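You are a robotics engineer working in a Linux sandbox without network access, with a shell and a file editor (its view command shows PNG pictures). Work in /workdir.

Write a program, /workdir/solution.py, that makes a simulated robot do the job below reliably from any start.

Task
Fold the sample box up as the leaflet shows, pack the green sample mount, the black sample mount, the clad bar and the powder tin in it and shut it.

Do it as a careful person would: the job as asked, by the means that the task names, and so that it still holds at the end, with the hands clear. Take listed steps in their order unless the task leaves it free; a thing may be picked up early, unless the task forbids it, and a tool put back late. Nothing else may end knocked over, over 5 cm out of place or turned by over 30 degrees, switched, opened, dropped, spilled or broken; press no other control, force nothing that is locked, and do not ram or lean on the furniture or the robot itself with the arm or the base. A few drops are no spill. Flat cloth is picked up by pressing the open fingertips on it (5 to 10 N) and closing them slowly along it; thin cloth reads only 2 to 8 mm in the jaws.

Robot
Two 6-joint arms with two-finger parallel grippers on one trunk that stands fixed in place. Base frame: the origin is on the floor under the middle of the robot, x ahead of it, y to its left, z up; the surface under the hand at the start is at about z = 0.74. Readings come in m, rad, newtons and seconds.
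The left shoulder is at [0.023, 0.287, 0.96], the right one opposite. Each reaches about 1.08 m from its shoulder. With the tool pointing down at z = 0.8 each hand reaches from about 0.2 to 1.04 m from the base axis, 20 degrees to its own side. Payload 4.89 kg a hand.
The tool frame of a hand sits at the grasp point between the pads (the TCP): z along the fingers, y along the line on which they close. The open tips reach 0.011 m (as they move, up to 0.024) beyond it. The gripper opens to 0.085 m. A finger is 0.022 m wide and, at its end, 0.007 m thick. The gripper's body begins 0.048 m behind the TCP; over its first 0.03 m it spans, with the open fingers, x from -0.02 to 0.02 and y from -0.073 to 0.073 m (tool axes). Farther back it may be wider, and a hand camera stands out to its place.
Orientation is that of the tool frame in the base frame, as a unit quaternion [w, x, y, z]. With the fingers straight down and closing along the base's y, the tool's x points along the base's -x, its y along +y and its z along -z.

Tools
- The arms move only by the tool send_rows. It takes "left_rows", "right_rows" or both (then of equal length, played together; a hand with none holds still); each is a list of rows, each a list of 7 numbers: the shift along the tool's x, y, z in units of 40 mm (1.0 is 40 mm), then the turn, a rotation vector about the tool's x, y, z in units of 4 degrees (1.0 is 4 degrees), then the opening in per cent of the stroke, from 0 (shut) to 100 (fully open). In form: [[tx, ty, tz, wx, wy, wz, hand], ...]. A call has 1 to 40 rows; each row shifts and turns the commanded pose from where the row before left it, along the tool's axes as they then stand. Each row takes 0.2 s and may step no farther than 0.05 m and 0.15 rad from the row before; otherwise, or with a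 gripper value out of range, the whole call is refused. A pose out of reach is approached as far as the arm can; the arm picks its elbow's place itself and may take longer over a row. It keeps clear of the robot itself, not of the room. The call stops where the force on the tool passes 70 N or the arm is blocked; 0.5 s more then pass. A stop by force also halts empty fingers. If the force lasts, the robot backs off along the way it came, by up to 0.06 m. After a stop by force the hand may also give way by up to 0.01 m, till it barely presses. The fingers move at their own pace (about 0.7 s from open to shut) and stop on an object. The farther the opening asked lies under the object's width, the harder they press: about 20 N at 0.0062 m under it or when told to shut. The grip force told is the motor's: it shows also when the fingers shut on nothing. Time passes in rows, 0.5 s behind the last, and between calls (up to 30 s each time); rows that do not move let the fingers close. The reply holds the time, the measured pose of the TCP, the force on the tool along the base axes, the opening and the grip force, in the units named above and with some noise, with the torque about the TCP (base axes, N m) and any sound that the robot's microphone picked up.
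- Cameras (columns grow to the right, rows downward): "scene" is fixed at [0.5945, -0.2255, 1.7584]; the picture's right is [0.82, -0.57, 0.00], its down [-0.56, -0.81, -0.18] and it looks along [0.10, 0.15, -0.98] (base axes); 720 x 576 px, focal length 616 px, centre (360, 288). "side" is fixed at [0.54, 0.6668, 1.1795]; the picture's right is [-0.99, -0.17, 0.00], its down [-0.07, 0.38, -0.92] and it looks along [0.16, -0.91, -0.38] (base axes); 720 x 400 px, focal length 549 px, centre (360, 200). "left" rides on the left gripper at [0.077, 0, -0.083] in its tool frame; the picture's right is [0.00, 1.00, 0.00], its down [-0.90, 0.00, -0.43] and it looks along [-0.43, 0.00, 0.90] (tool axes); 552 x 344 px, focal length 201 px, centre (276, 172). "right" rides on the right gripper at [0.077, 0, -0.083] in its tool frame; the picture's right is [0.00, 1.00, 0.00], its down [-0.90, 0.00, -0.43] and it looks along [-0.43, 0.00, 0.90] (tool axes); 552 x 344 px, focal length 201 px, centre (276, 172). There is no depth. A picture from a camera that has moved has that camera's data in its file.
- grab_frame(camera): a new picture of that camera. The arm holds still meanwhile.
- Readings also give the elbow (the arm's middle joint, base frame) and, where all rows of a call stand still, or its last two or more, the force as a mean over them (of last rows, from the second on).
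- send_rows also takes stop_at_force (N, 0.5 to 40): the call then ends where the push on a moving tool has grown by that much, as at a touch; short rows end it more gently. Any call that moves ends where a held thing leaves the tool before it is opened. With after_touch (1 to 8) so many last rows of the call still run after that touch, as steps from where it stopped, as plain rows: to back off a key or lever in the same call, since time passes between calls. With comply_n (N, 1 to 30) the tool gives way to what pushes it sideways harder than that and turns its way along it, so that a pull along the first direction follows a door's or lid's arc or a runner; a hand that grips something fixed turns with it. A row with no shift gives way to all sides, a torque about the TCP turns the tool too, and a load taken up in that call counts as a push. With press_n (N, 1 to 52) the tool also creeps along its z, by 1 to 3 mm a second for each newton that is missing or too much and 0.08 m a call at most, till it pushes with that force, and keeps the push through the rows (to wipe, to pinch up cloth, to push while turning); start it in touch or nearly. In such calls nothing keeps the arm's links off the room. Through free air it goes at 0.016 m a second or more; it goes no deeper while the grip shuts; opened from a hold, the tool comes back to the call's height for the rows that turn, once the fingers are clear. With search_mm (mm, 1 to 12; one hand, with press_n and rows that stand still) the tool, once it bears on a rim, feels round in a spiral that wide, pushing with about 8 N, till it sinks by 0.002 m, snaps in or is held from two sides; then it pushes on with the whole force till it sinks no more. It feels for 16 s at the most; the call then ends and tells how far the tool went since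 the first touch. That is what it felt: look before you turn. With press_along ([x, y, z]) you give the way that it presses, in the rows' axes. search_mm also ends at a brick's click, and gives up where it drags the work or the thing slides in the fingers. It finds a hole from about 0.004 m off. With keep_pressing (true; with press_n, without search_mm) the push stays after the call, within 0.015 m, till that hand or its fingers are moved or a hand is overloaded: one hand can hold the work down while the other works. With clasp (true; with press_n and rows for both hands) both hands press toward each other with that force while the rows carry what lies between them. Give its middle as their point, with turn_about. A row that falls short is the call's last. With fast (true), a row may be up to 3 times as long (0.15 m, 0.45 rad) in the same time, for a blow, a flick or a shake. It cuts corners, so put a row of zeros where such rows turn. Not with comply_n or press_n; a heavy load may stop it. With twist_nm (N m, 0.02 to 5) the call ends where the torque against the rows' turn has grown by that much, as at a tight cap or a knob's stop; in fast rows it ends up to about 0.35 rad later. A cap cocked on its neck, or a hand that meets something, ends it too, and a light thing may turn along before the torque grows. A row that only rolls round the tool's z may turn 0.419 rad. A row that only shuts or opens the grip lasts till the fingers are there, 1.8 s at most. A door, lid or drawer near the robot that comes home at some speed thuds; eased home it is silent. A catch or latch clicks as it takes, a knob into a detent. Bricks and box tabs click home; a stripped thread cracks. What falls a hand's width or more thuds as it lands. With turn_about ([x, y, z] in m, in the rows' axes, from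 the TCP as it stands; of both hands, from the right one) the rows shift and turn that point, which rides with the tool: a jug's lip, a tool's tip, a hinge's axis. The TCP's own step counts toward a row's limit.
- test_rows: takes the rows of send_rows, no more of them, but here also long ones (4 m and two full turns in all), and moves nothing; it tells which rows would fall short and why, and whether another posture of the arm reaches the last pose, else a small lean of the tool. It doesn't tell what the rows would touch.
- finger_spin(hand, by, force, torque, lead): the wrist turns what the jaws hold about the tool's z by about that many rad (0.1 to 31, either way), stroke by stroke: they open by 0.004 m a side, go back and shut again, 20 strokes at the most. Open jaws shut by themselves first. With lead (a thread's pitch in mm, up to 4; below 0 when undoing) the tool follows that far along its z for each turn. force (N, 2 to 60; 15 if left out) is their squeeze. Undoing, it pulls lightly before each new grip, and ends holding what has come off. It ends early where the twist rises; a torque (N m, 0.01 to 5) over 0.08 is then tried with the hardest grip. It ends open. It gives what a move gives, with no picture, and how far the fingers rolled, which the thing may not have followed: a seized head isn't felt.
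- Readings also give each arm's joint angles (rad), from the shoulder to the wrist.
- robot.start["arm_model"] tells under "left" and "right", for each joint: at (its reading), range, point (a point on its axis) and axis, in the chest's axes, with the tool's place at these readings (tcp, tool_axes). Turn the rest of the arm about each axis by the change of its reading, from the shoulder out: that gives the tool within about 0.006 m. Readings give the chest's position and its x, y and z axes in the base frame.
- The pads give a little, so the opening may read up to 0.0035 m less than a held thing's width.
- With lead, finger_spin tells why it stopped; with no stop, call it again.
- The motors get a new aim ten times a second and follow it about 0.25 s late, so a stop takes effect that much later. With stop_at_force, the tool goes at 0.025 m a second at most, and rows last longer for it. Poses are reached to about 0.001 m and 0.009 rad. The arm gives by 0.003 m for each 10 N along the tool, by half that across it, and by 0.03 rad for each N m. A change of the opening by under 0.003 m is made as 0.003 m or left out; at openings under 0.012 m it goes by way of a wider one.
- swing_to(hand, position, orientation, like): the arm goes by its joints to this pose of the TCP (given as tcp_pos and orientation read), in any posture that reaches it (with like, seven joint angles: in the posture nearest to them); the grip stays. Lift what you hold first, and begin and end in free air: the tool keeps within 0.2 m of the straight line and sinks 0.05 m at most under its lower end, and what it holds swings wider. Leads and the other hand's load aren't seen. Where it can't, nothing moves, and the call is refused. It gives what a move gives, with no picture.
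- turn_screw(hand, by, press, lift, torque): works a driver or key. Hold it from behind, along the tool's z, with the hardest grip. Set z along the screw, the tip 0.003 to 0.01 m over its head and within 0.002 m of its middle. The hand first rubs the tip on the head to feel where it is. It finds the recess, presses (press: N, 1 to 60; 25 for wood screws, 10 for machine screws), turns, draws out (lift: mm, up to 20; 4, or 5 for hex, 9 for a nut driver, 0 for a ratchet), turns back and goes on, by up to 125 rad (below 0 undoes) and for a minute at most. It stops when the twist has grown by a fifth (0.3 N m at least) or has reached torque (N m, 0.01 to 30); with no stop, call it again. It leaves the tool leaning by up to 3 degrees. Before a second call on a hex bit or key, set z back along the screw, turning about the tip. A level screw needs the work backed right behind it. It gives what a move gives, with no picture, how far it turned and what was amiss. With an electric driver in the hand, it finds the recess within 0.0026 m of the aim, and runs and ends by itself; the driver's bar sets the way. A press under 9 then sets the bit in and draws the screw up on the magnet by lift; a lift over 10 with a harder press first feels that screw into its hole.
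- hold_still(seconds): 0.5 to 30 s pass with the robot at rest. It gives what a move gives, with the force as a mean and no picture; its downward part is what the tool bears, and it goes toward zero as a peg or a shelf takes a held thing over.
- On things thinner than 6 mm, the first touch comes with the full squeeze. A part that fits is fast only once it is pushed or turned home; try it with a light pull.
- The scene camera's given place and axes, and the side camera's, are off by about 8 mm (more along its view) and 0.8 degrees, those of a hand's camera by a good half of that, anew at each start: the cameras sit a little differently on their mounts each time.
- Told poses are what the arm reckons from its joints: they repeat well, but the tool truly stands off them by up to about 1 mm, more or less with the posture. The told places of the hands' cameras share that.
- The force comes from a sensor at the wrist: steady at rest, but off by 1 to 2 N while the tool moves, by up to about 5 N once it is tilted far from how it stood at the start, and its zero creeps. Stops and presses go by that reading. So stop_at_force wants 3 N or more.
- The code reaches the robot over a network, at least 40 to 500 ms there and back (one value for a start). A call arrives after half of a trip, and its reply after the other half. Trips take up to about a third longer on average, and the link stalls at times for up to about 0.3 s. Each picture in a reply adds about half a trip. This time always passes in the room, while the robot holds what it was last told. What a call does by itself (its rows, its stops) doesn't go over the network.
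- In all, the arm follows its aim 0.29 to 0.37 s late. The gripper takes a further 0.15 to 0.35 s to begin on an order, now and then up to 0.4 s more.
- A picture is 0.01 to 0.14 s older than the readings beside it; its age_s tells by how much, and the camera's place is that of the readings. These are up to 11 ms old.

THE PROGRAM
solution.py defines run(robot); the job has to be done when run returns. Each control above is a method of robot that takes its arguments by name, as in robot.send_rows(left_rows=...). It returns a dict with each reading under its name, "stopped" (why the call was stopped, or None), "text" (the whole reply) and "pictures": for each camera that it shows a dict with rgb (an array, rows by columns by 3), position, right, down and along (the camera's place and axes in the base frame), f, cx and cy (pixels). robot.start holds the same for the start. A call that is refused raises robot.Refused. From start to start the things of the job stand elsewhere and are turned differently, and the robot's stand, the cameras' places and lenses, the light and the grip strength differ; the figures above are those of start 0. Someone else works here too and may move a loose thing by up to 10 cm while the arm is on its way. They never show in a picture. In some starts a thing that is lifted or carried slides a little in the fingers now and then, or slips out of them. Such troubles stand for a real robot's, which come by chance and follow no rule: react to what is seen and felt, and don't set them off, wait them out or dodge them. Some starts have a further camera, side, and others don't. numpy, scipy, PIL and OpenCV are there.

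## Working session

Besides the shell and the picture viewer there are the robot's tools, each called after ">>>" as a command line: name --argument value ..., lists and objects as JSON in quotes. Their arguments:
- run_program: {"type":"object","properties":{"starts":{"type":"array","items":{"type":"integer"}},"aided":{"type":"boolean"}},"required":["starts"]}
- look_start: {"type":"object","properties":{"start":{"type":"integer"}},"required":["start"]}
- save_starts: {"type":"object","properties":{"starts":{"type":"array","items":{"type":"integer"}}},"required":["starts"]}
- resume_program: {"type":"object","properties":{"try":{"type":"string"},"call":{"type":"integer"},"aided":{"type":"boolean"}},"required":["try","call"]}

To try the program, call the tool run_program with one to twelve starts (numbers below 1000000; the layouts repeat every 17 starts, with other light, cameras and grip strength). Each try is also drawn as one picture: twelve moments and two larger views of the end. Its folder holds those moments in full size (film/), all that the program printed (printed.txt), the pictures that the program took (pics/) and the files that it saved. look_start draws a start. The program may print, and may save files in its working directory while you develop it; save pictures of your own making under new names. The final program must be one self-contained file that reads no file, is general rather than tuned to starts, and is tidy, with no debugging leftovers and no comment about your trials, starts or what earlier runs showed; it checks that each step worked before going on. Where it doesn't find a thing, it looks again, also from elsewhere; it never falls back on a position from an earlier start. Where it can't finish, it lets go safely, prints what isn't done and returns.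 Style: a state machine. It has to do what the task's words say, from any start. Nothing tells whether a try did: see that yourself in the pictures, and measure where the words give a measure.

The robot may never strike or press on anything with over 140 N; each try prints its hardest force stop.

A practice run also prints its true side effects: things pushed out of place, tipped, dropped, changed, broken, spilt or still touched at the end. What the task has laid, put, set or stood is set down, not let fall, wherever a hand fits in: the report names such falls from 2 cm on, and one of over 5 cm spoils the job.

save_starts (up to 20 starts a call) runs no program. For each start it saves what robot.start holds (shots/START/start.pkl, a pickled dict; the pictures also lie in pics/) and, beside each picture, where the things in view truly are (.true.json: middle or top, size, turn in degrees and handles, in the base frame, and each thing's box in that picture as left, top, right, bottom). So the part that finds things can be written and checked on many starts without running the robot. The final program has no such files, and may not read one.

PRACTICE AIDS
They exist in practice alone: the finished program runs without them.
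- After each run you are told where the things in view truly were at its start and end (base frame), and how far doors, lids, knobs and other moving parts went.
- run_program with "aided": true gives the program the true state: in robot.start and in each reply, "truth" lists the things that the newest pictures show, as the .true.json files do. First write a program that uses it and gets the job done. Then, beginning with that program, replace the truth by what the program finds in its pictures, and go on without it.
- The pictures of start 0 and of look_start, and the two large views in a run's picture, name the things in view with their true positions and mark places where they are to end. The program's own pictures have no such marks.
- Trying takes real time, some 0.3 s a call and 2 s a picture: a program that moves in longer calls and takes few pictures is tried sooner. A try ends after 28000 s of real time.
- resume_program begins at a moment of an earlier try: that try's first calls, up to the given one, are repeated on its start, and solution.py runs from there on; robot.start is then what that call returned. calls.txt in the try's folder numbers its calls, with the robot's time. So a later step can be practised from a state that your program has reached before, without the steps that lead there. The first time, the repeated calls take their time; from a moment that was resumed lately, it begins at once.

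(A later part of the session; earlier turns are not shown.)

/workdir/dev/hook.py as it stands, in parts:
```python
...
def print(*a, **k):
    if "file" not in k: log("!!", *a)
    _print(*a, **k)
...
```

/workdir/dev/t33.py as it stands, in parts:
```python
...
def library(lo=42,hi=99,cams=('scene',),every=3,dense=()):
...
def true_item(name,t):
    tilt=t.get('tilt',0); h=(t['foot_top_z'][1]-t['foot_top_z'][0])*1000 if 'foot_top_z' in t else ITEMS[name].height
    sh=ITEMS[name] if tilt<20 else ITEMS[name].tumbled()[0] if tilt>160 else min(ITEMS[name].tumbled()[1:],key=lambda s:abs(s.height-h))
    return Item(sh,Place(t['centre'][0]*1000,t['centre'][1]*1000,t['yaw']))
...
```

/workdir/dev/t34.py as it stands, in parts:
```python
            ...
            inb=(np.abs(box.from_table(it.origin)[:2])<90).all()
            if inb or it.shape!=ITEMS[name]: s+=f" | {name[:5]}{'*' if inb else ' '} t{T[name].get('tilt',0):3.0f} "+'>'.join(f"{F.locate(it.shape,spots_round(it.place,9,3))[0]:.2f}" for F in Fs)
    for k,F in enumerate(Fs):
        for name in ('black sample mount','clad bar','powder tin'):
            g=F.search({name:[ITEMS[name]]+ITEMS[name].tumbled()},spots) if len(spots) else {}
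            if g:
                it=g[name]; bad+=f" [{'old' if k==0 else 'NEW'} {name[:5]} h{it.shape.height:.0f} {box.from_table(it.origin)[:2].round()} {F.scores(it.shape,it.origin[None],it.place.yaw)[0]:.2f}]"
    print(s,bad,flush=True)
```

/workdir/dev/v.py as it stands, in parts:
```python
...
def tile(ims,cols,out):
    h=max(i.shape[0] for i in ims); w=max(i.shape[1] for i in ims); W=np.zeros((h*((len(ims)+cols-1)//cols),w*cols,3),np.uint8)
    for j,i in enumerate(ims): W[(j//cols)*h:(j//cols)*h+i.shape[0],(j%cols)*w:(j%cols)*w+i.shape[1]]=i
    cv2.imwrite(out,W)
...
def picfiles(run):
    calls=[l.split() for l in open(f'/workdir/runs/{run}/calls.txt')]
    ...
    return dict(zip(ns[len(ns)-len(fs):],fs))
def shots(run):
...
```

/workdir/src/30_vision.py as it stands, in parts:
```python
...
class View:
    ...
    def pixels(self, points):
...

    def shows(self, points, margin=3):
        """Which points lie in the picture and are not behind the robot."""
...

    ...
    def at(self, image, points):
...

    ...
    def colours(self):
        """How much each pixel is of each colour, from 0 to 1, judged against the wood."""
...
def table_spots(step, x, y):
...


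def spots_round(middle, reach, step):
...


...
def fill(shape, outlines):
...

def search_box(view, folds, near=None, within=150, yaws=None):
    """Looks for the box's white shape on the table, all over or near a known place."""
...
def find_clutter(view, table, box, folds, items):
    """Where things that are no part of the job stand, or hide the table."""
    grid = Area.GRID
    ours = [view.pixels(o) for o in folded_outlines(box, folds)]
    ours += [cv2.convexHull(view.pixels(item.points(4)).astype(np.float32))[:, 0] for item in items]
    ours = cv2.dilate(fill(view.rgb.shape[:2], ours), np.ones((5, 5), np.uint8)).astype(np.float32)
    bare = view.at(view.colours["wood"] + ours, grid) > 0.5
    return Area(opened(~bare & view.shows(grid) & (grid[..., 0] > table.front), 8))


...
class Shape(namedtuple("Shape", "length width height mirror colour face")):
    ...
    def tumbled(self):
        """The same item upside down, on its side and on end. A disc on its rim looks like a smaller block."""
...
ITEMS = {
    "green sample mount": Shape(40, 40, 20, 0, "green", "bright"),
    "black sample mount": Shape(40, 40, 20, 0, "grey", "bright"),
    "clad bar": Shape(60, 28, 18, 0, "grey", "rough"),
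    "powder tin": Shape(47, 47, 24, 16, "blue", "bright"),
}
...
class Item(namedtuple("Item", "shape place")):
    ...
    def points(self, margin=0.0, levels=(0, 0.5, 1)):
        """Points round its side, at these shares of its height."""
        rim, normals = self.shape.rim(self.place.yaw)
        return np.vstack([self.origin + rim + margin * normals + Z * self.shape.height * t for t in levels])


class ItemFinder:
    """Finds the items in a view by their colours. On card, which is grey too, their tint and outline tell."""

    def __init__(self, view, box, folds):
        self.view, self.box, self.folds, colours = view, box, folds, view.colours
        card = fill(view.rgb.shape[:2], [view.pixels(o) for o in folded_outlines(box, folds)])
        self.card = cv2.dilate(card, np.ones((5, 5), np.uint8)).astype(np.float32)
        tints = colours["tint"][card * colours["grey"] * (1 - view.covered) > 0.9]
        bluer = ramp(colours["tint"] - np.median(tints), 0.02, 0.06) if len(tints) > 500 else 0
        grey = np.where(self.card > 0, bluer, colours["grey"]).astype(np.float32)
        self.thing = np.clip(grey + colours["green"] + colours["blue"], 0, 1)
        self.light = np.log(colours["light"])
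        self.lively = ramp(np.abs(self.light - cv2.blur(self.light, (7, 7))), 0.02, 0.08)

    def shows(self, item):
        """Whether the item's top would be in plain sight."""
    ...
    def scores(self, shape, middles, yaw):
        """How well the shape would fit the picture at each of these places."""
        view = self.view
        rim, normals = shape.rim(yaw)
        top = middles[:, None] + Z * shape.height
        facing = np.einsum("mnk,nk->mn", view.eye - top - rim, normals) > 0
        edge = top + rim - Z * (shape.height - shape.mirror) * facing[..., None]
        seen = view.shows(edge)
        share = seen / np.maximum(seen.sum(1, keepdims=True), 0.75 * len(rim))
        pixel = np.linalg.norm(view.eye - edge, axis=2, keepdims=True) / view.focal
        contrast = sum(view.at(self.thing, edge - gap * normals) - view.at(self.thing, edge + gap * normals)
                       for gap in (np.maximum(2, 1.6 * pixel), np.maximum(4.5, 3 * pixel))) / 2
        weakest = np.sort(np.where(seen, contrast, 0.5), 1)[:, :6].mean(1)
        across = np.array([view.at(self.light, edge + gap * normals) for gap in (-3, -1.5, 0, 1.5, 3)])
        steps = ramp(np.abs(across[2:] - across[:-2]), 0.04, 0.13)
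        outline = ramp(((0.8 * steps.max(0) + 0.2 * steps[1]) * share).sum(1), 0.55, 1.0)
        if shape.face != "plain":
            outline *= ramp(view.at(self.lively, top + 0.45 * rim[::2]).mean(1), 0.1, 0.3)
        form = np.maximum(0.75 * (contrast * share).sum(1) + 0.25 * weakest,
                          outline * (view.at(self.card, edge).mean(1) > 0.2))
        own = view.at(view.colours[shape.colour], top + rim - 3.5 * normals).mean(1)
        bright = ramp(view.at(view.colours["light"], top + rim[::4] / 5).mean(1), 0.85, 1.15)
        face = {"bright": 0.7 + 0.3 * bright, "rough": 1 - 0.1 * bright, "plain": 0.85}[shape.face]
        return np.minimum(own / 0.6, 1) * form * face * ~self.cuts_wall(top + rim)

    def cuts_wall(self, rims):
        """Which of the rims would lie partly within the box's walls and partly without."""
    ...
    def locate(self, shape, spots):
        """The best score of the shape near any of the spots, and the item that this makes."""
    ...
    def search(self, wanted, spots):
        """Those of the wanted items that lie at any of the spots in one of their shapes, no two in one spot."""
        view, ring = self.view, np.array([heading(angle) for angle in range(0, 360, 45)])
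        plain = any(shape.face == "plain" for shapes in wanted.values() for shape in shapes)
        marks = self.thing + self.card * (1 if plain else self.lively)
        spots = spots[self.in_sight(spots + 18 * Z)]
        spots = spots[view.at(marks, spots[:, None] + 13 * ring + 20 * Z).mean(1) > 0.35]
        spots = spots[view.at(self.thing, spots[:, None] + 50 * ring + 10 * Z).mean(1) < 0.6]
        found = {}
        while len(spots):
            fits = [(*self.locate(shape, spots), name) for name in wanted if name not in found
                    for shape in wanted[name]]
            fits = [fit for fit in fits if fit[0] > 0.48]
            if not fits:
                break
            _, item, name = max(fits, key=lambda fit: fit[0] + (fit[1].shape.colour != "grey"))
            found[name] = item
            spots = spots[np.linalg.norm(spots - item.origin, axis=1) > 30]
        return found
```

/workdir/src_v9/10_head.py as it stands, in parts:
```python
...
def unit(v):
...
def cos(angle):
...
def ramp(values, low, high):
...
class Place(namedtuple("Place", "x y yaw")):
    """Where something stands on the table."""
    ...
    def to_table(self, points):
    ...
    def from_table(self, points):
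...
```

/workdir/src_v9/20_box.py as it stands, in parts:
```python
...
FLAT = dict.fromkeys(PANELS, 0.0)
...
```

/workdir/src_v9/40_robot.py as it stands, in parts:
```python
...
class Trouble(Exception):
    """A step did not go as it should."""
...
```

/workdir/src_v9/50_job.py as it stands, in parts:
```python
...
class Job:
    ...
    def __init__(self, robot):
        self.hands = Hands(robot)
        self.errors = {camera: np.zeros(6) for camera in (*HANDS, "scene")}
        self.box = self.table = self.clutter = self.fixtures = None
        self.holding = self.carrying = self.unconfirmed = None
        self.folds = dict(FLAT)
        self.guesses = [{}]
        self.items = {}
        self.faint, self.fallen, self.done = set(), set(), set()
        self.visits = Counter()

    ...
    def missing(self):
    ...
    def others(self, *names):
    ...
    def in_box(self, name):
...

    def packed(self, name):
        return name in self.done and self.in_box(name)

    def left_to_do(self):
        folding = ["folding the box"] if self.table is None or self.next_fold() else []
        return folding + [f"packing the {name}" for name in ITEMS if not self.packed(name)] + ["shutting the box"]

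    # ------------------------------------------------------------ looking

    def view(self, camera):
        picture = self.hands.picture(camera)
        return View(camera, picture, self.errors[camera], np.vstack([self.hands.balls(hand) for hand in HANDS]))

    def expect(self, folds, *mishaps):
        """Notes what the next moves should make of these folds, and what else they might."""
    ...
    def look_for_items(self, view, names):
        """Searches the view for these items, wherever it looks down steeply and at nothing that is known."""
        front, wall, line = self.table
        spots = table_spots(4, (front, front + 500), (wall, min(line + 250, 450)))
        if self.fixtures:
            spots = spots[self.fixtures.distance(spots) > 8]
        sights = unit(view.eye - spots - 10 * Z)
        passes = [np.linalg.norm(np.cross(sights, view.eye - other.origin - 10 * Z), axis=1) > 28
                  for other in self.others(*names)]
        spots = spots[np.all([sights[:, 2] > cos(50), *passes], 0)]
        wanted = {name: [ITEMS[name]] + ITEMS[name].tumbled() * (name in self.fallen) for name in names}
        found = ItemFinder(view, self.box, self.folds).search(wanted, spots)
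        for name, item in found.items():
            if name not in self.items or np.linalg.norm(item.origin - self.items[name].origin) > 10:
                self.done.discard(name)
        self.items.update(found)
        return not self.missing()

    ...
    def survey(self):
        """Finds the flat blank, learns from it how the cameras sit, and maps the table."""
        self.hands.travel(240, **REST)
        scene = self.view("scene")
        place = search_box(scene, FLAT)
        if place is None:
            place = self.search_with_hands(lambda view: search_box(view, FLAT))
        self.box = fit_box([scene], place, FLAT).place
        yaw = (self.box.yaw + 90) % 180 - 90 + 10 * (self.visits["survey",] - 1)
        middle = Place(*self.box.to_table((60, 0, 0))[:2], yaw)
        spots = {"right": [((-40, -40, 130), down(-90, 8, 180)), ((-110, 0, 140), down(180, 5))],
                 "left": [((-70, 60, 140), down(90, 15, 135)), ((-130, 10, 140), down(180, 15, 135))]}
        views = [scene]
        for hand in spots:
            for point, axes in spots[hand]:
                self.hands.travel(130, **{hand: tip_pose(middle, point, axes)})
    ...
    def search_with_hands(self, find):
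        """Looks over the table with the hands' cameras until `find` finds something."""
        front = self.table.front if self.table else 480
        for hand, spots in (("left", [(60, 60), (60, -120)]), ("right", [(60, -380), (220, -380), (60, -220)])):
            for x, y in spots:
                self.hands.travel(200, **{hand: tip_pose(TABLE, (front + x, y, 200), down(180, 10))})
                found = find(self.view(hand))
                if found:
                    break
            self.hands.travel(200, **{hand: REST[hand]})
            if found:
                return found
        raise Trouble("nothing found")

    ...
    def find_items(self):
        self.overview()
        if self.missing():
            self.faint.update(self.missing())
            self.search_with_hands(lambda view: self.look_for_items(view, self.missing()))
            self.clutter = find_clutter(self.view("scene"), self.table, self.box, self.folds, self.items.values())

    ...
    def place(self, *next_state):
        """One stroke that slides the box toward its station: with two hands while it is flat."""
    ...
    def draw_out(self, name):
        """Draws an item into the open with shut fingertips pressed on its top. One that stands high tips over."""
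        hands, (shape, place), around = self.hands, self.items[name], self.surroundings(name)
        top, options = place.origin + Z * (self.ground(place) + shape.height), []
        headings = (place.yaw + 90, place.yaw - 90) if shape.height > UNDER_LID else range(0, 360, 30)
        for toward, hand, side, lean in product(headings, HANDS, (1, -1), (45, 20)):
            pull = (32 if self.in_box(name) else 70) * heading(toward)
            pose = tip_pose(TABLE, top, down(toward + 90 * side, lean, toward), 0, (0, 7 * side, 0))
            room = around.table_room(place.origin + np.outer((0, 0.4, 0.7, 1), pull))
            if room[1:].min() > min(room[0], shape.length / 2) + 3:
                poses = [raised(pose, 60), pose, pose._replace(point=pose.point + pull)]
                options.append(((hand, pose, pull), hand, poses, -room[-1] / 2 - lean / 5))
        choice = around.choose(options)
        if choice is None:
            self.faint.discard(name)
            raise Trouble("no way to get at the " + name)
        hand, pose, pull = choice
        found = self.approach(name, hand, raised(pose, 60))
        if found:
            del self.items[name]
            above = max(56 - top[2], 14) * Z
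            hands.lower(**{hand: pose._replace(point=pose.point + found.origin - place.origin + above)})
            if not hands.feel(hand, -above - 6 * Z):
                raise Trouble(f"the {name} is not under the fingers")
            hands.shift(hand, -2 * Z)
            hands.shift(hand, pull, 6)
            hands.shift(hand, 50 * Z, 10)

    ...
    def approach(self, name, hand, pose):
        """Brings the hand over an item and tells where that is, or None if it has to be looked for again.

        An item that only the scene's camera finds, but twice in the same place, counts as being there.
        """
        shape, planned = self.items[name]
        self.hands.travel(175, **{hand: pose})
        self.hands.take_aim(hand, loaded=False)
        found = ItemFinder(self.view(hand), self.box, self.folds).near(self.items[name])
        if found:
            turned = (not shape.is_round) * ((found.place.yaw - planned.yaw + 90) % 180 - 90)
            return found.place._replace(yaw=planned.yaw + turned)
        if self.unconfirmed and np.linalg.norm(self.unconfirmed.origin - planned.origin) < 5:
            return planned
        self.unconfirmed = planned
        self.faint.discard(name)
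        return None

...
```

```bash
cd /workdir && cat > dev/t35.py <<'EOF'
exec(open('/workdir/dev/t33.py').read().split("if __name__")[0])
cams=tuple(sys.argv[1].split(',')); lo,hi,every=map(int,sys.argv[2:5])
R=[];Fa=[]
for run,n,v,box,folds,T in library(lo,hi,cams,every):
    items={name:true_item(name,T[name]) for name in ITEMS}
    F=ItemFinder(v,box,folds); c=v.colours
    def stats(it,k=0.75):
        rim,_=it.shape.rim(it.place.yaw); P=it.origin+Z*it.shape.height+k*rim
        return np.array([v.at(F.thing,P).mean(),np.median(v.at(c['light'],P))])
    for name in ('black sample mount','clad bar','powder tin'):
        it=items[name]; inb=(np.abs(box.from_table(it.origin)[:2])<90).all()
        if inb and F.shows(it) and unit(v.eye-it.origin)[2]>cos(50) and (name[0]=='b' or it.shape!=ITEMS[name]): R.append((name[:5],T[name].get('tilt',0),*stats(it).round(2)))
    spots=box.to_table(table_spots(4,(-110,260),(-170,170)))
    sights=unit(v.eye-spots-10*Z)
    spots=spots[np.all([sights[:,2]>cos(50)]+[np.linalg.norm(np.cross(sights,v.eye-o.origin-10*Z),axis=1)>28 for o in items.values()],0)&(spots[:,0]>box.x-85)]
    for name in ('black sample mount','clad bar'):
        g=F.search({name:[ITEMS[name]]+ITEMS[name].tumbled()},spots) if len(spots) else {}
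        if g: Fa.append((run[:3],n,name[:5],g[name].shape.face[0],*box.from_table(g[name].origin)[:2].round(),*stats(g[name]).round(2)))
print('TRUE'); print('; '.join(' '.join(map(str,r)) for r in sorted(set(R),key=lambda r:r[2])))
print('FALSE'); print('; '.join(' '.join(map(str,r)) for r in Fa))
EOF
(timeout 570 python3 dev/t35.py scene 42 70 4 > dev/a.txt &  timeout 570 python3 dev/t35.py left,right 56 70 5 > dev/b.txt; wait); cat dev/a.txt; echo; cat dev/b.txt
```

```text
TRUE
black 0 0.03 0.81; black 0 0.04 0.81; black 0 0.28 1.11; black 0 0.31 0.78; black 0 0.31 0.88; black 90 0.33 0.35; black 0 0.33 0.5; black 0 0.36 0.76; black 0 0.38 0.64; black 0 0.42 0.75; black 180 0.42 0.71; black 90 0.45 0.35; black 0 0.47 0.55; black 180 0.48 0.71; black 0 0.51 0.43; black 180 0.53 0.7; black 0 0.55 0.87; black 180 0.56 0.7; black 180 0.57 0.72; black 0 0.58 0.84; black 180 0.61 0.72; black 0 0.65 1.1; black 180 0.66 0.9; black 180 0.68 0.88; black 0 0.68 0.73; black 0 0.69 0.73; black 180 0.69 0.88; black 0 0.69 1.05; black 0 0.7 1.09; black 180 0.7 0.88; black 180 0.71 0.87; black 180 0.71 0.88; black 180 0.71 0.9; black 180 0.72 0.88; black 180 0.73 0.89; black 180 0.73 0.92; black 180 0.76 0.91; black 0 0.76 1.02; black 180 0.76 0.88; black 0 0.76 0.64; black 0 0.77 0.87; black 0 0.79 1.04; powde 88 0.8 0.8; black 0 0.84 0.99; black 0 0.92 0.91; black 0 0.96 0.68; black 0 0.97 0.84; black 0 0.97 0.56; clad  90 0.98 1.2; clad  90 0.98 1.19; black 0 0.99 0.76; clad  90 0.99 1.19; black 0 1.0 0.74; powde 180 1.0 1.73; clad  180 1.0 1.3; black 0 1.0 0.41; clad  180 1.0 1.32; powde 180 1.0 1.76; powde 180 1.0 1.95; clad  180 1.0 1.31; black 0 1.0 0.89; powde 180 1.0 1.65
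FALSE
042 423 black p 30.0 -3.0 0.17 1.03; 042 423 clad  p 34.0 -60.0 0.4 0.91; 042 370 black p 31.0 7.0 0.26 0.99; 042 370 clad  p 55.0 -51.0 0.0 1.01; 042 494 black p 30.0 -4.0 0.21 1.01; 042 494 clad  p 32.0 1.0 0.38 0.91; 043 418 black p 31.0 -7.0 0.33 0.74; 043 418 clad  r 32.0 0.0 0.51 0.78; 043 349 clad  p 30.0 -6.0 0.22 0.8; 043 375 black p 31.0 -7.0 0.26 1.1; 043 375 clad  r 32.0 -2.0 0.31 1.03; 045 477 black p 29.0 -3.0 0.2 1.11; 045 477 clad  p 31.0 1.0 0.26 0.96; 045 391 clad  p -85.0 -17.0 0.0 0.72; 049 371 clad  p 90.0 75.0 0.0 1.39; 051 380 black p 30.0 -1.0 0.15 0.99; 051 380 clad  p 29.0 -58.0 0.4 0.96; 051 387 clad  p 31.0 -8.0 0.19 0.89; 051 467 black p 31.0 -5.0 0.32 1.04; 051 467 clad  p 31.0 0.0 0.51 0.91; 056 398 black p 30.0 -6.0 0.3 0.97; 056 398 clad  p 31.0 -8.0 0.34 0.95; 056 435 black p 30.0 -2.0 0.16 0.97; 056 404 black p 31.0 -4.0 0.21 0.93; 056 404 clad  p 34.0 -57.0 0.32 0.91; 056 377 clad  r 33.0 1.0 0.26 0.91; 059 376 clad  p -54.0 74.0 0.1 0.73; 059 396 black p -53.0 68.0 0.15 0.75; 059 396 clad  p 54.0 81.0 0.0 0.68; 059 414 clad  p -54.0 74.0 0.13 0.71; 059 428 black p -53.0 68.0 0.12 0.76; 059 428 clad  p -54.0 73.0 0.16 0.7; 059 440 black p -53.0 68.0 0.15 0.75; 059 440 clad  p -53.0 72.0 0.21 0.72; 060 397 black p 46.0 80.0 0.0 0.69; 060 397 clad  p 56.0 81.0 0.0 0.69; 062 638 black p 119.0 94.0 0.13 0.68; 062 638 clad  p 127.0 88.0 0.0 0.71

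TRUE
black 90 0.33 0.28; black 90 0.33 0.27; black 90 0.35 0.26; black 90 0.39 0.26; black 90 0.39 0.28; black 90 0.4 0.26; black 90 0.4 0.27; black 90 0.41 0.26; black 90 0.41 0.27; black 90 0.43 0.26; black 90 0.43 0.27; black 90 0.44 0.24; black 90 0.44 0.25; black 90 0.44 0.37; black 90 0.44 0.42; black 90 0.45 0.24; black 90 0.46 0.26; black 90 0.47 0.25; black 90 0.57 0.29; black 0 0.59 0.46; black 180 0.68 0.26; black 180 0.72 0.26; black 0 0.72 0.5; black 0 0.75 0.29; black 180 0.75 0.27; black 0 0.77 0.27; powde 88 0.77 0.98; black 180 0.77 0.27; powde 88 0.78 0.82; black 180 0.78 0.27; black 180 0.79 0.28; black 180 0.79 0.27; black 0 0.79 0.27; black 180 0.8 0.28; powde 88 0.8 0.71; black 180 0.8 0.27; black 180 0.81 0.27; powde 180 0.81 0.83; black 180 0.82 0.48; black 180 0.82 0.51; black 180 0.82 0.27; black 180 0.83 0.5; black 180 0.83 0.45; black 180 0.83 0.27; black 180 0.84 0.28; black 180 0.84 0.27; black 180 0.84 0.44; black 180 0.84 0.5; black 180 0.85 0.45; black 180 0.85 0.44; black 180 0.85 0.35; black 180 0.86 0.44; black 180 0.86 0.5; black 180 0.86 0.49; black 180 0.86 0.58; black 180 0.87 0.34; black 180 0.87 0.49; black 180 0.87 0.27; black 180 0.88 0.48; black 180 0.88 0.49; black 180 0.89 0.49; black 180 0.89 0.28; black 180 0.89 0.27; black 180 0.89 0.48; black 180 0.89 0.5; black 180 0.9 0.49; black 180 0.9 0.27; black 180 0.9 0.44; black 180 0.9 0.48; black 180 0.9 0.55; powde 180 0.91 0.76; black 0 0.91 0.4; black 0 0.92 0.45; black 180 0.92 0.26; powde 180 0.92 0.82; powde 180 0.92 0.81; black 180 0.92 0.49; black 180 0.93 0.27; black 180 0.93 0.43; black 180 0.93 0.48; black 180 0.93 0.47; black 180 0.93 0.24; black 180 0.93 0.26; black 180 0.94 0.27; black 180 0.94 0.46; black 180 0.94 0.26; powde 180 0.94 0.82; black 180 0.95 0.23;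 powde 180 0.95 0.82; black 180 0.95 0.27; black 180 0.96 0.23; powde 180 0.96 0.83; black 0 0.97 0.28; black 180 0.97 0.48; black 180 0.97 0.26; black 180 0.98 0.35; clad  180 0.98 0.75; black 180 0.98 0.47; clad  90 0.98 1.17; black 180 0.98 0.24; black 180 0.99 0.45; black 180 0.99 0.27; clad  180 0.99 0.75; clad  90 0.99 0.7; clad  180 1.0 0.78; powde 180 1.0 1.74; clad  180 1.0 0.8; clad  180 1.0 1.31; powde 180 1.0 1.85; clad  180 1.0 1.29; powde 180 1.0 1.92; clad  180 1.0 0.75; clad  180 1.0 1.28; clad  180 1.0 0.87; powde 180 1.0 1.91; clad  180 1.0 1.32; clad  180 1.0 0.74; clad  180 1.0 1.27; powde 180 1.0 1.9; powde 180 1.0 1.89; clad  180 1.0 0.72; black 0 1.0 0.44
FALSE
056 507 clad  p 18.0 68.0 0.39 0.34; 056 531 black p 2.0 -11.0 0.15 1.16; 056 531 clad  p 13.0 4.0 0.66 1.12; 056 343 clad  p 97.0 -53.0 0.0 1.68; 056 382 black p 5.0 -10.0 0.21 1.13; 056 382 clad  r 9.0 7.0 0.37 1.09; 056 428 black p 26.0 -66.0 0.58 0.9; 056 428 clad  p -38.0 -61.0 0.72 1.14; 056 487 clad  p 20.0 62.0 0.74 0.69; 056 416 black p 2.0 -4.0 0.0 1.01; 056 416 clad  p 14.0 1.0 0.7 0.84; 056 434 black p 2.0 -1.0 0.0 1.1; 056 434 clad  p 14.0 -65.0 0.42 0.97; 056 421 clad  p 14.0 67.0 0.48 0.34; 056 409 black p -39.0 -55.0 0.42 0.89; 056 409 clad  p 14.0 59.0 0.74 0.53; 059 404 black p 44.0 -68.0 0.15 0.97; 059 404 clad  p 47.0 -69.0 0.0 1.33; 059 443 black p 29.0 -62.0 0.22 0.89; 059 443 clad  p 18.0 -64.0 0.45 0.97; 059 450 black p -47.0 74.0 0.41 0.55; 059 450 clad  p -53.0 76.0 0.35 0.51; 059 453 black p 24.0 -57.0 0.26 0.89; 059 453 clad  p 2.0 -59.0 0.19 0.97; 059 455 black p 29.0 -71.0 0.27 0.99; 059 455 clad  p 25.0 -71.0 0.29 1.11; 059 457 clad  p -56.0 66.0 0.38 0.5; 059 465 black p 25.0 -62.0 0.22 0.87; 059 465 clad  p 20.0 -64.0 0.42 0.97; 059 472 black p -54.0 66.0 0.34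 0.62; 059 472 clad  p -51.0 72.0 0.44 0.54; 059 475 black p 22.0 -57.0 0.26 0.86; 059 475 clad  p 2.0 -57.0 0.19 0.97; 059 477 black p 28.0 -71.0 0.25 0.93; 059 477 clad  p 37.0 13.0 0.0 1.05; 059 479 black p -52.0 70.0 0.42 0.66; 059 479 clad  p 89.0 -50.0 0.0 1.5; 059 487 black p 26.0 -63.0 0.24 0.87; 059 487 clad  p 18.0 -63.0 0.45 0.95; 059 492 clad  p 12.0 44.0 0.0 1.31; 059 494 black p -48.0 74.0 0.4 0.57; 059 494 clad  p -53.0 76.0 0.3 0.51; 059 497 clad  p -10.0 -58.0 0.34 0.89; 059 499 black p 30.0 -71.0 0.27 1.03; 059 499 clad  p 35.0 8.0 0.0 1.14; 059 501 black p -50.0 74.0 0.36 0.52; 059 501 clad  p 38.0 -56.0 0.0 1.02; 059 510 black p 23.0 -63.0 0.24 0.95; 059 510 clad  p 18.0 -63.0 0.44 0.94; 059 515 clad  p 1.0 27.0 0.43 0.69; 059 517 black p -46.0 75.0 0.37 0.55; 059 517 clad  p -53.0 73.0 0.42 0.52; 059 520 black p 24.0 -59.0 0.21 0.86; 059 520 clad  p -6.0 -58.0 0.32 0.84; 059 522 black p 30.0 -71.0 0.25 0.98; 059 522 clad  p 38.0 14.0 0.0 0.96; 059 524 black p -52.0 69.0 0.41 0.64; 059 524 clad  p 37.0 -56.0 0.0 0.99; 059 532 black p 29.0 -60.0 0.22 0.83; 059 532 clad  p 18.0 -64.0 0.46 0.96; 059 539 black p -54.0 69.0 0.32 0.58; 059 539 clad  p -55.0 -115.0 0.85 0.64; 059 542 clad  p 3.0 -54.0 0.16 0.91; 059 544 black p 30.0 -71.0 0.26 1.04; 059 544 clad  p 36.0 11.0 0.0 1.03; 059 546 black p -50.0 74.0 0.35 0.52; 059 546 clad  p 37.0 -56.0 0.0 1.03; 059 554 clad  p 18.0 -64.0 0.46 0.94; 059 562 black p -45.0 76.0 0.44 0.53; 059 562 clad  p -52.0 77.0 0.31 0.49; 059 565 clad  p -9.0 -56.0 0.34 0.85; 059 567 black p 30.0 -71.0 0.28 0.99; 059 567 clad  p 26.0 -71.0 0.25 1.12; 059 569 black p -53.0 68.0 0.42 0.63; 059 569 clad  p 38.0 -57.0 0.0 1.0; 059 577 black p 30.0 -59.0 0.22 0.86; 059 577 clad  p 19.0 -64.0 0.45 0.97; 059 584 black p -53.0 69.0 0.32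 0.56; 059 584 clad  p -52.0 77.0 0.33 0.5; 059 587 clad  p 3.0 -63.0 0.21 0.86; 059 589 black p 29.0 -71.0 0.27 1.01; 059 589 clad  p 25.0 -73.0 0.38 1.19; 059 591 black p -50.0 74.0 0.33 0.54; 059 591 clad  p 37.0 -56.0 0.0 1.0; 059 599 black p 25.0 -63.0 0.23 0.87; 059 599 clad  p 19.0 -66.0 0.49 0.92; 059 607 black p -47.0 75.0 0.37 0.54; 059 607 clad  p -52.0 72.0 0.41 0.51; 059 610 black p 32.0 -65.0 0.16 1.07; 059 612 black p 28.0 -71.0 0.23 1.01; 059 612 clad  p 38.0 10.0 0.0 1.07; 059 614 black p -50.0 74.0 0.34 0.52; 059 614 clad  p 37.0 -56.0 0.0 1.0; 059 622 clad  p 19.0 -64.0 0.44 0.94; 060 375 clad  p 123.0 101.0 0.42 0.27; 060 399 black p -19.0 71.0 0.19 0.79; 060 399 clad  r -30.0 64.0 0.19 0.81; 060 400 clad  r -32.0 69.0 0.05 0.77; 060 405 black p 50.0 80.0 0.0 0.36; 060 405 clad  p -4.0 56.0 0.3 0.42; 060 417 clad  p -43.0 -9.0 0.0 0.8; 060 426 black p -24.0 67.0 0.32 0.62; 060 426 clad  r -34.0 61.0 0.21 0.78; 060 432 clad  p -21.0 74.0 0.28 0.55; 060 441 black p -22.0 70.0 0.27 0.65; 060 441 clad  r -34.0 63.0 0.2 0.76; 060 447 clad  p -22.0 75.0 0.31 0.59; 060 456 black p -24.0 66.0 0.35 0.58; 060 456 clad  r -35.0 62.0 0.19 0.76; 060 462 clad  p -21.0 75.0 0.24 0.58; 060 471 black p -23.0 67.0 0.31 0.57; 060 471 clad  r -34.0 62.0 0.19 0.76; 060 477 clad  p -23.0 74.0 0.29 0.56; 060 486 black p -23.0 67.0 0.3 0.54; 060 486 clad  r -32.0 63.0 0.17 0.78; 060 506 black p -24.0 66.0 0.34 0.63; 060 506 clad  r -34.0 62.0 0.2 0.78; 060 507 clad  p 46.0 61.0 0.0 0.62; 060 514 black p -27.0 -49.0 0.0 0.45; 060 514 clad  p 27.0 -41.0 0.2 0.35; 060 526 clad  p 120.0 -85.0 0.0 1.43; 060 536 black p -22.0 69.0 0.25 0.63; 060 536 clad  r -35.0 62.0 0.19 0.76; 060 537 clad  p 46.0 60.0 0.0 0.62; 060 568 clad  p -60.0 -71.0 0.15 1.33; 060 580 black p -23.0 69.0 0.28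 0.63; 060 580 clad  r -35.0 62.0 0.19 0.75; 060 586 black p -54.0 37.0 0.0 1.21; 061 432 black p -52.0 49.0 0.13 0.9; 061 432 clad  p -48.0 60.0 0.14 0.91; 061 444 black p -21.0 70.0 0.28 0.79; 061 444 clad  r -28.0 64.0 0.2 0.88; 061 445 clad  p 51.0 60.0 0.0 0.68; 061 450 black p 89.0 67.0 0.0 1.19; 061 450 clad  p 46.0 71.0 0.0 0.57; 061 482 black p -47.0 67.0 0.34 0.83; 061 482 clad  p 13.0 59.0 0.79 0.27; 061 494 black p -48.0 66.0 0.35 0.86; 061 494 clad  p -30.0 64.0 0.23 0.88; 061 518 clad  p -52.0 64.0 0.0 0.91; 061 519 clad  p 54.0 -75.0 0.0 1.2; 061 531 black p -28.0 69.0 0.29 0.88; 061 556 black p -29.0 70.0 0.28 0.89; 061 570 clad  p 55.0 -75.0 0.0 1.24; 061 582 clad  p 54.0 -76.0 0.0 1.2; 062 482 clad  p -90.0 -106.0 1.0 0.77; 062 509 clad  p 56.0 52.0 0.0 0.89; 062 513 clad  p 56.0 52.0 0.0 0.93; 062 540 clad  p 11.0 -66.0 0.5 1.0; 062 545 black p 40.0 -75.0 0.0 0.77; 062 545 clad  p 5.0 21.0 0.46 0.35; 062 556 clad  p 13.0 49.0 0.05 0.83; 062 567 clad  p -36.0 -76.0 0.27 0.97; 062 582 clad  p 54.0 -7.0 0.0 0.89; 062 583 clad  p -35.0 -78.0 0.21 0.99; 062 590 black p -40.0 -69.0 0.19 1.09; 062 590 clad  p -30.0 -79.0 0.15 0.92; 062 637 black p -36.0 -66.0 0.2 1.02; 062 637 clad  r -28.0 -60.0 0.17 1.11; 062 644 clad  r -30.0 -62.0 0.16 1.11; 062 728 clad  p -6.0 -144.0 1.0 0.7; 062 729 clad  p -55.0 11.0 0.0 0.71; 063 551 clad  p 54.0 -76.0 0.0 1.18; 064 485 clad  p 58.0 -70.0 0.0 0.54; 064 496 clad  p 109.0 -92.0 0.0 1.23; 064 532 black p -49.0 -41.0 0.22 0.87; 064 532 clad  r -32.0 -61.0 0.34 0.9; 064 533 black p 6.0 -2.0 0.0 1.17; 064 533 clad  p -34.0 -68.0 0.55 0.86; 064 549 clad  r -36.0 -60.0 0.36 0.86; 064 550 black p 3.0 -7.0 0.04 1.12; 064 550 clad  p -29.0 -71.0 0.55 0.78; 064 555 black p -48.0 -38.0 0.26 0.87; 064 555 clad  r -35.0 -60.0 0.34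 0.86; 064 556 black p 1.0 -1.0 0.0 1.09; 064 556 clad  p -30.0 -69.0 0.57 0.8
```

```bash
cd /workdir && python3 - <<'EOF'
def sub(f,a,b):
    s=open(f).read(); assert s.count(a)==1,(f,a,s.count(a)); open(f,'w').write(s.replace(a,b))
V='src/30_vision.py'; J='src/50_job.py'
sub(V,'''    ours += [cv2.convexHull(view.pixels(item.points(4)).astype(np.float32))[:, 0] for item in items]
''','''    ours += [item.outline(view, 4) for item in items]
''')
sub(V,'''        return np.vstack([self.origin + rim + margin * normals + Z * self.shape.height * t for t in levels])
''','''        return np.vstack([self.origin + rim + margin * normals + Z * self.shape.height * t for t in levels])

    def outline(self, view, margin=0.0):
        return cv2.convexHull(view.pixels(self.points(margin)).astype(np.float32))[:, 0]
''')
sub(V,'''        self.light = np.log(colours["light"])
        self.lively = ramp(np.abs(self.light - cv2.blur(self.light, (7, 7))), 0.02, 0.08)
''','''        self.unlike_card = np.maximum(self.thing, 1 - ramp(colours["light"], 0.36, 0.5))
        self.light = np.log(colours["light"])
        self.lively = ramp(np.abs(self.light - cv2.blur(self.light, (7, 7))), 0.02, 0.08)
        self.taken = np.zeros_like(self.card)

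    def rule_out(self, items):
        """Keeps searches off the parts of the picture that these items fill."""
        self.taken = np.maximum(self.taken, fill(self.card.shape, [item.outline(self.view) for item in items]))
''')
sub(V,'''        if shape.face != "plain":
            outline *= ramp(view.at(self.lively, top + 0.45 * rim[::2]).mean(1), 0.1, 0.3)
''','''        if shape.face == "plain":
            outline *= ramp(view.at(self.unlike_card, top + 0.75 * rim).mean(1), 0.25, 0.55)
        else:
            outline *= ramp(view.at(self.lively, top + 0.45 * rim[::2]).mean(1), 0.1, 0.3)
''')
sub(V,'''        return np.minimum(own / 0.6, 1) * form * face * ~self.cuts_wall(top + rim)
''','''        free = (view.at(self.taken, top + 0.75 * rim).mean(1) < 0.25) & ~self.cuts_wall(top + rim)
        return np.minimum(own / 0.6, 1) * form * face * free
''')
sub(V,'''            _, item, name = max(fits, key=lambda fit: fit[0] + (fit[1].shape.colour != "grey"))
            found[name] = item
            spots = spots[np.linalg.norm(spots - item.origin, axis=1) > 30]
''','''            _, item, name = max(fits, key=lambda fit: fit[0] + (fit[1].shape.colour != "grey"))
            found[name] = item
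            self.rule_out([item])
''')
sub(J,'''        sights = unit(view.eye - spots - 10 * Z)
        passes = [np.linalg.norm(np.cross(sights, view.eye - other.origin - 10 * Z), axis=1) > 28
                  for other in self.others(*names)]
        spots = spots[np.all([sights[:, 2] > cos(50), *passes], 0)]
        wanted = {name: [ITEMS[name]] + ITEMS[name].tumbled() * (name in self.fallen) for name in names}
        found = ItemFinder(view, self.box, self.folds).search(wanted, spots)
''','''        spots = spots[unit(view.eye - spots - 10 * Z)[:, 2] > cos(50)]
        finder = ItemFinder(view, self.box, self.folds)
        finder.rule_out(self.others(*names) + self.doubted)
        found = finder.search({name: self.shapes(name) for name in names}, spots)
''')
sub(J,'''    def packed(self, name):
        return name in self.done and self.in_box(name)
''','''    def packed(self, name):
        return name in self.done and self.in_box(name)

    def shapes(self, name):
        """The ways in which an item may lie."""
        if self.packed(name):
            return [self.items[name].shape]
        return [ITEMS[name]] + ITEMS[name].tumbled() * (name in self.fallen)

    def doubt(self, name):
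        """Has the item looked for elsewhere next time, unless all the table has been searched for it in vain."""
        if name not in self.sought:
            self.doubted.append(self.items[name])
''')
sub(J,'''        self.items = {}
        self.faint, self.fallen, self.done = set(), set(), set()
''','''        self.items, self.doubted = {}, []
        self.faint, self.fallen, self.sought, self.done = set(), set(), set(), set()
''')
sub(J,'''        place = search_box(scene, FLAT)
        if place is None:
            place = self.search_with_hands(lambda view: search_box(view, FLAT))
''','''        place = search_box(scene, FLAT) or self.search_with_hands(lambda view: search_box(view, FLAT))
        if place is None:
            raise Trouble("the blank is not in sight")
''')
sub(J,'''            if found:
                return found
        raise Trouble("nothing found")
''','''            if found:
                return found
        return None
''')
sub(J,'''            self.search_with_hands(lambda view: self.look_for_items(view, self.missing()))
''','''            if not self.search_with_hands(lambda view: self.look_for_items(view, self.missing())):
                self.sought.update(self.missing())
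                self.doubted.clear()
                raise Trouble("not in sight: " + ", ".join(self.missing()))
''')
sub(J,'''            self.faint.discard(name)
            raise Trouble("no way to get at the " + name)
''','''            self.doubt(name)
            del self.items[name]
            raise Trouble("no way to get at the " + name)
''')
sub(J,'''        if self.unconfirmed and np.linalg.norm(self.unconfirmed.origin - planned.origin) < 5:
            return planned
''','''        if self.unconfirmed and np.linalg.norm(self.unconfirmed.origin - planned.origin) < 5:
            self.doubt(name)
            return planned
''')
EOF
grep -n "def search" -A22 src/30_vision.py | tail -26
python3 - <<'EOF'
s=open('/workdir/dev/t34.py').read()
s=s.replace("    spots=spots[np.all([sights[:,2]>cos(50)]+","    allspots=spots[(sights[:,2]>cos(50))&(spots[:,0]>box.x-85)]\n    spots=spots[np.all([sights[:,2]>cos(50)]+")
s=s.replace("""            if inb or it.shape!=ITEMS[name]: s+=f" | {name[:5]}{'*' if inb else ' '} t{T[name].get('tilt',0):3.0f} "+'>'.join(f"{F.locate(it.shape,spots_round(it.place,9,3))[0]:.2f}" for F in Fs)""",
"""            if inb or it.shape!=ITEMS[name]:
                Fs[1].taken*=0; Fs[1].rule_out([o for k,o in items.items() if k!=name])
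                a,b=[F.locate(it.shape,spots_round(it.place,9,3))[0] for F in Fs]; N['true']+=1; N['old ok']+=a>.48; N['new ok']+=b>.48
                if b<.55 or b<a-.1: s+=f" | {name[:5]}{'*' if inb else ' '} t{T[name].get('tilt',0):3.0f} {a:.2f}>{b:.2f}\"""")
s=s.replace("            g=F.search({name:[ITEMS[name]]+ITEMS[name].tumbled()},spots) if len(spots) else {}\n            if g:\n",
"            if k: F.taken*=0; F.rule_out(items.values())\n            g=F.search({name:[ITEMS[name]]+ITEMS[name].tumbled()},allspots if k else spots) if len(spots) else {}\n            N['false',k]+=bool(g); N['searches']+=k\n            if k: F.taken*=0\n            if g and k:\n")
s=s.replace("    print(s,bad,flush=True)","    if '|' in s or bad: print(s,bad,flush=True)\nprint(N)").replace("for run,n,v","N=Counter()\nfor run,n,v",1)
open('/workdir/dev/t34.py','w').write(s)
EOF
(timeout 570 python3 dev/t34.py scene 42 70 4 > dev/a.txt 2>&1 &  timeout 570 python3 dev/t34.py left,right 59 70 5 > dev/b.txt 2>&1; wait); cat dev/a.txt dev/b.txt
```

```text
265-        pattern = inner / inner.sum() / 3 + shape / shape.sum() / 6 - outer / outer.sum() / 2
266-        scores = cv2.matchTemplate(white.astype(np.float32), pattern.astype(np.float32), cv2.TM_CCORR)
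267-        if scores.max() > best:
268-            best = scores.max()
269-            x, y, _ = grid[np.unravel_index(scores.argmax(), scores.shape)] + half
270-            found = Place(x, y, wrap(yaw))
--
484:    def search(self, wanted, spots):
485-        """Those of the wanted items that lie at any of the spots in one of their shapes, no two in one spot."""
486-        view, ring = self.view, np.array([heading(angle) for angle in range(0, 360, 45)])
487-        plain = any(shape.face == "plain" for shapes in wanted.values() for shape in shapes)
488-        marks = self.thing + self.card * (1 if plain else self.lively)
489-        spots = spots[self.in_sight(spots + 18 * Z)]
490-        spots = spots[view.at(marks, spots[:, None] + 13 * ring + 20 * Z).mean(1) > 0.35]
491-        spots = spots[view.at(self.thing, spots[:, None] + 50 * ring + 10 * Z).mean(1) < 0.6]
492-        found = {}
493-        while len(spots):
494-            fits = [(*self.locate(shape, spots), name) for name in wanted if name not in found
495-                    for shape in wanted[name]]
496-            fits = [fit for fit in fits if fit[0] > 0.48]
497-            if not fits:
498-                break
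499-            _, item, name = max(fits, key=lambda fit: fit[0] + (fit[1].shape.colour != "grey"))
500-            found[name] = item
501-            self.rule_out([item])
502-        return found
056_start104 435 scene | clad * t  0 0.45>0.55 
060_start109 413 scene | black* t180 0.85>0.65 
060_start109 552 scene | black* t180 0.85>0.72 
059_start109 379 right  [NEW black h34 [-16.  79.] 0.69] [NEW clad  h60 [-14.  59.] 0.77] [NEW powde h40 [-16.  78.] 0.71]
059_start109 399 right  [NEW black h34 [-16.  78.] 0.65] [NEW clad  h60 [-13.  59.] 0.71] [NEW powde h40 [-13.  78.] 0.69]
059_start109 443 right  [NEW black h34 [-16.  78.] 0.68] [NEW clad  h60 [-14.  58.] 0.74] [NEW powde h40 [-17.  78.] 0.68]
059_start109 450 left  | powde  t180 0.50>0.50  [NEW clad  h60 [-53.  77.] 0.74]
059_start109 453 right  [NEW black h34 [-22.  72.] 0.51] [NEW clad  h60 [-23.  57.] 0.85] [NEW powde h40 [-20.  73.] 0.58]
059_start109 457 right | powde  t180 0.53>0.53  [NEW clad  h60 [-28.  67.] 0.73] [NEW powde h40 [-34.  77.] 0.51]
059_start109 465 right  [NEW black h34 [-16.  78.] 0.68] [NEW clad  h60 [-14.  56.] 0.75] [NEW powde h40 [-13.  78.] 0.70]
059_start109 472 left  | powde  t180 0.50>0.50  [NEW clad  h60 [-42.  78.] 0.51]
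059_start109 475 right  [NEW black h34 [-18.  76.] 0.60] [NEW clad  h60 [-25.  57.] 0.85]
059_start109 479 right | powde  t180 0.51>0.51  [NEW black h34 [-52.  70.] 0.62] [NEW clad  h60 [-26.  70.] 0.65] [NEW powde h40 [-33.  78.] 0.50]
059_start109 487 right  [NEW black h34 [-16.  79.] 0.63] [NEW clad  h60 [-13.  59.] 0.76] [NEW powde h40 [-17.  79.] 0.71]
059_start109 494 left  | powde  t180 0.50>0.50 
059_start109 497 right | powde  t180 0.55>0.55  [NEW clad  h60 [-26.  57.] 0.85] [NEW powde h40 [-16.  77.] 0.68]
059_start109 501 right | powde  t180 0.50>0.50  [NEW black h34 [-50.  74.] 0.55] [NEW clad  h60 [-21.  71.] 0.72] [NEW powde h40 [-33.  78.] 0.54]
059_start109 510 right  [NEW black h34 [-16.  78.] 0.65] [NEW clad  h60 [-12.  59.] 0.76] [NEW powde h40 [-18.  79.] 0.68]
059_start109 517 left  | powde  t180 0.47>0.47 
059_start109 520 right  [NEW black h34 [-17.  76.] 0.63] [NEW clad  h60 [-19.  57.] 0.83] [NEW powde h40 [-16.  77.] 0.68]
059_start109 524 right | powde  t180 0.51>0.51  [NEW clad  h60 [-28.  68.] 0.70] [NEW powde h40 [-33.  78.] 0.51]
059_start109 532 right  [NEW black h34 [-16.  78.] 0.64] [NEW clad  h60 [-13.  58.] 0.77] [NEW powde h40 [-18.  78.] 0.70]
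059_start109 539 left  | powde  t180 0.48>0.48  [NEW clad  h60 [-55.  77.] 0.65]
059_start109 542 right  [NEW black h34 [-22.  73.] 0.54] [NEW clad  h60 [-26.  56.] 0.85] [NEW powde h40 [-21.  72.] 0.51]
059_start109 546 right | powde  t180 0.49>0.49  [NEW black h34 [-50.  74.] 0.51] [NEW clad  h60 [-28.  67.] 0.75] [NEW powde h40 [-37.  76.] 0.57]
059_start109 554 right  [NEW black h34 [-18.  79.] 0.66] [NEW clad  h60 [-14.  57.] 0.75] [NEW powde h40 [-13.  78.] 0.70]
059_start109 562 left  | powde  t180 0.48>0.48  [NEW clad  h60 [-53.  77.] 0.73]
059_start109 565 right  [NEW black h34 [-17.  76.] 0.58] [NEW clad  h60 [-24.  54.] 0.84]
059_start109 569 right | powde  t180 0.50>0.50  [NEW black h34 [-53.  68.] 0.63] [NEW clad  h60 [-22.  71.] 0.72] [NEW powde h40 [-38.  78.] 0.52]
059_start109 577 right  [NEW black h34 [-16.  77.] 0.65] [NEW clad  h60 [-13.  59.] 0.79] [NEW powde h40 [-17.  79.] 0.71]
059_start109 584 left  | powde  t180 0.49>0.49  [NEW clad  h60 [-53.  77.] 0.72]
059_start109 587 right  [NEW clad  h60 [-27.  57.] 0.85] [NEW powde h40 [-17.  73.] 0.60]
059_start109 591 right | powde  t180 0.52>0.52  [NEW black h34 [-50.  74.] 0.50] [NEW clad  h60 [-22.  72.] 0.67] [NEW powde h40 [-36.  77.] 0.57]
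059_start109 599 right  [NEW black h34 [-16.  78.] 0.61] [NEW clad  h60 [-15.  59.] 0.75] [NEW powde h40 [-19.  79.] 0.69]
059_start109 607 left  | powde  t180 0.49>0.49 
059_start109 610 right  [NEW clad  h60 [-27.  57.] 0.85] [NEW powde h40 [-17.  76.] 0.63]
059_start109 614 right | powde  t180 0.51>0.51  [NEW black h34 [-50.  74.] 0.54] [NEW clad  h60 [-22.  71.] 0.72] [NEW powde h40 [-36.  76.] 0.56]
059_start109 622 right  [NEW black h34 [-17.  77.] 0.68] [NEW clad  h60 [-15.  58.] 0.79] [NEW powde h40 [-17.  79.] 0.72]
060_start109 375 left   [NEW clad  h60 [123. 101.] 0.50]
060_start109 399 left   [NEW clad  h18 [-30.  64.] 0.66]
060_start109 400 right  [NEW clad  h60 [-16.  41.] 0.66] [NEW powde h40 [-21.  51.] 0.50]
060_start109 405 left   [NEW black h34 [50. 79.] 0.68] [NEW clad  h60 [33. 67.] 0.64] [NEW powde h40 [40. 78.] 0.56]
060_start109 426 left   [NEW clad  h18 [-34.  63.] 0.61]
```

```bash
cd /workdir && python3 - <<'EOF'
def sub(f,a,b):
    s=open(f).read(); assert s.count(a)==1,(f,a,s.count(a)); open(f,'w').write(s.replace(a,b))
V='src/30_vision.py'
sub(V,'''        plain = any(shape.face == "plain" for shapes in wanted.values() for shape in shapes)
        marks = self.thing + self.card * (1 if plain else self.lively)
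''','''        marks = (self.thing + self.card * np.maximum(self.unlike_card, self.lively)) * (1 - self.taken)
''')
EOF
cat > dev/t36.py <<'EOF'
exec(open('/workdir/dev/t33.py').read().split("if __name__")[0])
ims=[]
for run,n in (('059_start109',379),('059_start109',453),('059_start109',450),('060_start109',399),('060_start109',405),('060_start109',400),('060_start109',413),('060_start109',375)):
    d=shots(run)[n]; v=view(picfiles(run)[n],d['errors'][d['camera']],d['balls']); box=Place(*d['box']); T=d['truth']
    items={name:true_item(name,T[name]) for name in ITEMS}; t=time.time()
    F=ItemFinder(v,box,d['folds']); F.rule_out(items.values())
    spots=box.to_table(table_spots(4,(-80,260),(-170,170))); spots=spots[unit(v.eye-spots-10*Z)[:,2]>cos(50)]
    g=F.search({'b':[ITEMS['clad bar']]+ITEMS['clad bar'].tumbled()},spots); print(run,n,g,round(time.time()-t,1))
    k=3; im=cv2.resize(v.rgb.astype(np.uint8)[:,:,::-1],None,fx=k,fy=k,interpolation=cv2.INTER_CUBIC)
    for it,c in [(i,(0,255,0)) for i in items.values()]+[(i,(0,0,255)) for i in g.values()]: cv2.polylines(im,[np.round((it.outline(v)+.5)*k).astype(np.int32)],True,c,1)
    u,w=(v.pixels(box.to_table((0,30,15)))*k).astype(int); im=cv2.copyMakeBorder(im,200,200,200,200,0); ims.append(im[w:w+400,u:u+400])
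tile(ims,4,'/workdir/dev/o.png')
EOF
python3 dev/t36.py | cut -c1-220
```

```text
059_start109 379 {} 0.8
059_start109 453 {'b': Item(shape=Shape(length=28, width=18, height=60, mirror=0, colour='grey', face='plain'), place=Place(x=np.float64(488.77686301099067), y=np.float64(-80.72029439662441), yaw=np.float64(-12.0)))} 0.4
059_start109 450 {'b': Item(shape=Shape(length=28, width=18, height=60, mirror=0, colour='grey', face='plain'), place=Place(x=np.float64(465.2550313961804), y=np.float64(-60.07649859113123), yaw=np.float64(29.0)))} 0.6
060_start109 399 {} 0.4
060_start109 405 {'b': Item(shape=Shape(length=28, width=18, height=60, mirror=0, colour='grey', face='plain'), place=Place(x=np.float64(501.7189688235858), y=np.float64(-68.03525759502325), yaw=np.float64(71.0)))} 0.4
060_start109 400 {'b': Item(shape=Shape(length=60, width=28, height=18, mirror=0, colour='grey', face='rough'), place=Place(x=np.float64(486.7458975336846), y=np.float64(-67.89607955623296), yaw=np.float64(15.0)))} 1.1
060_start109 413 {} 1.4
060_start109 375 {} 0.5
```

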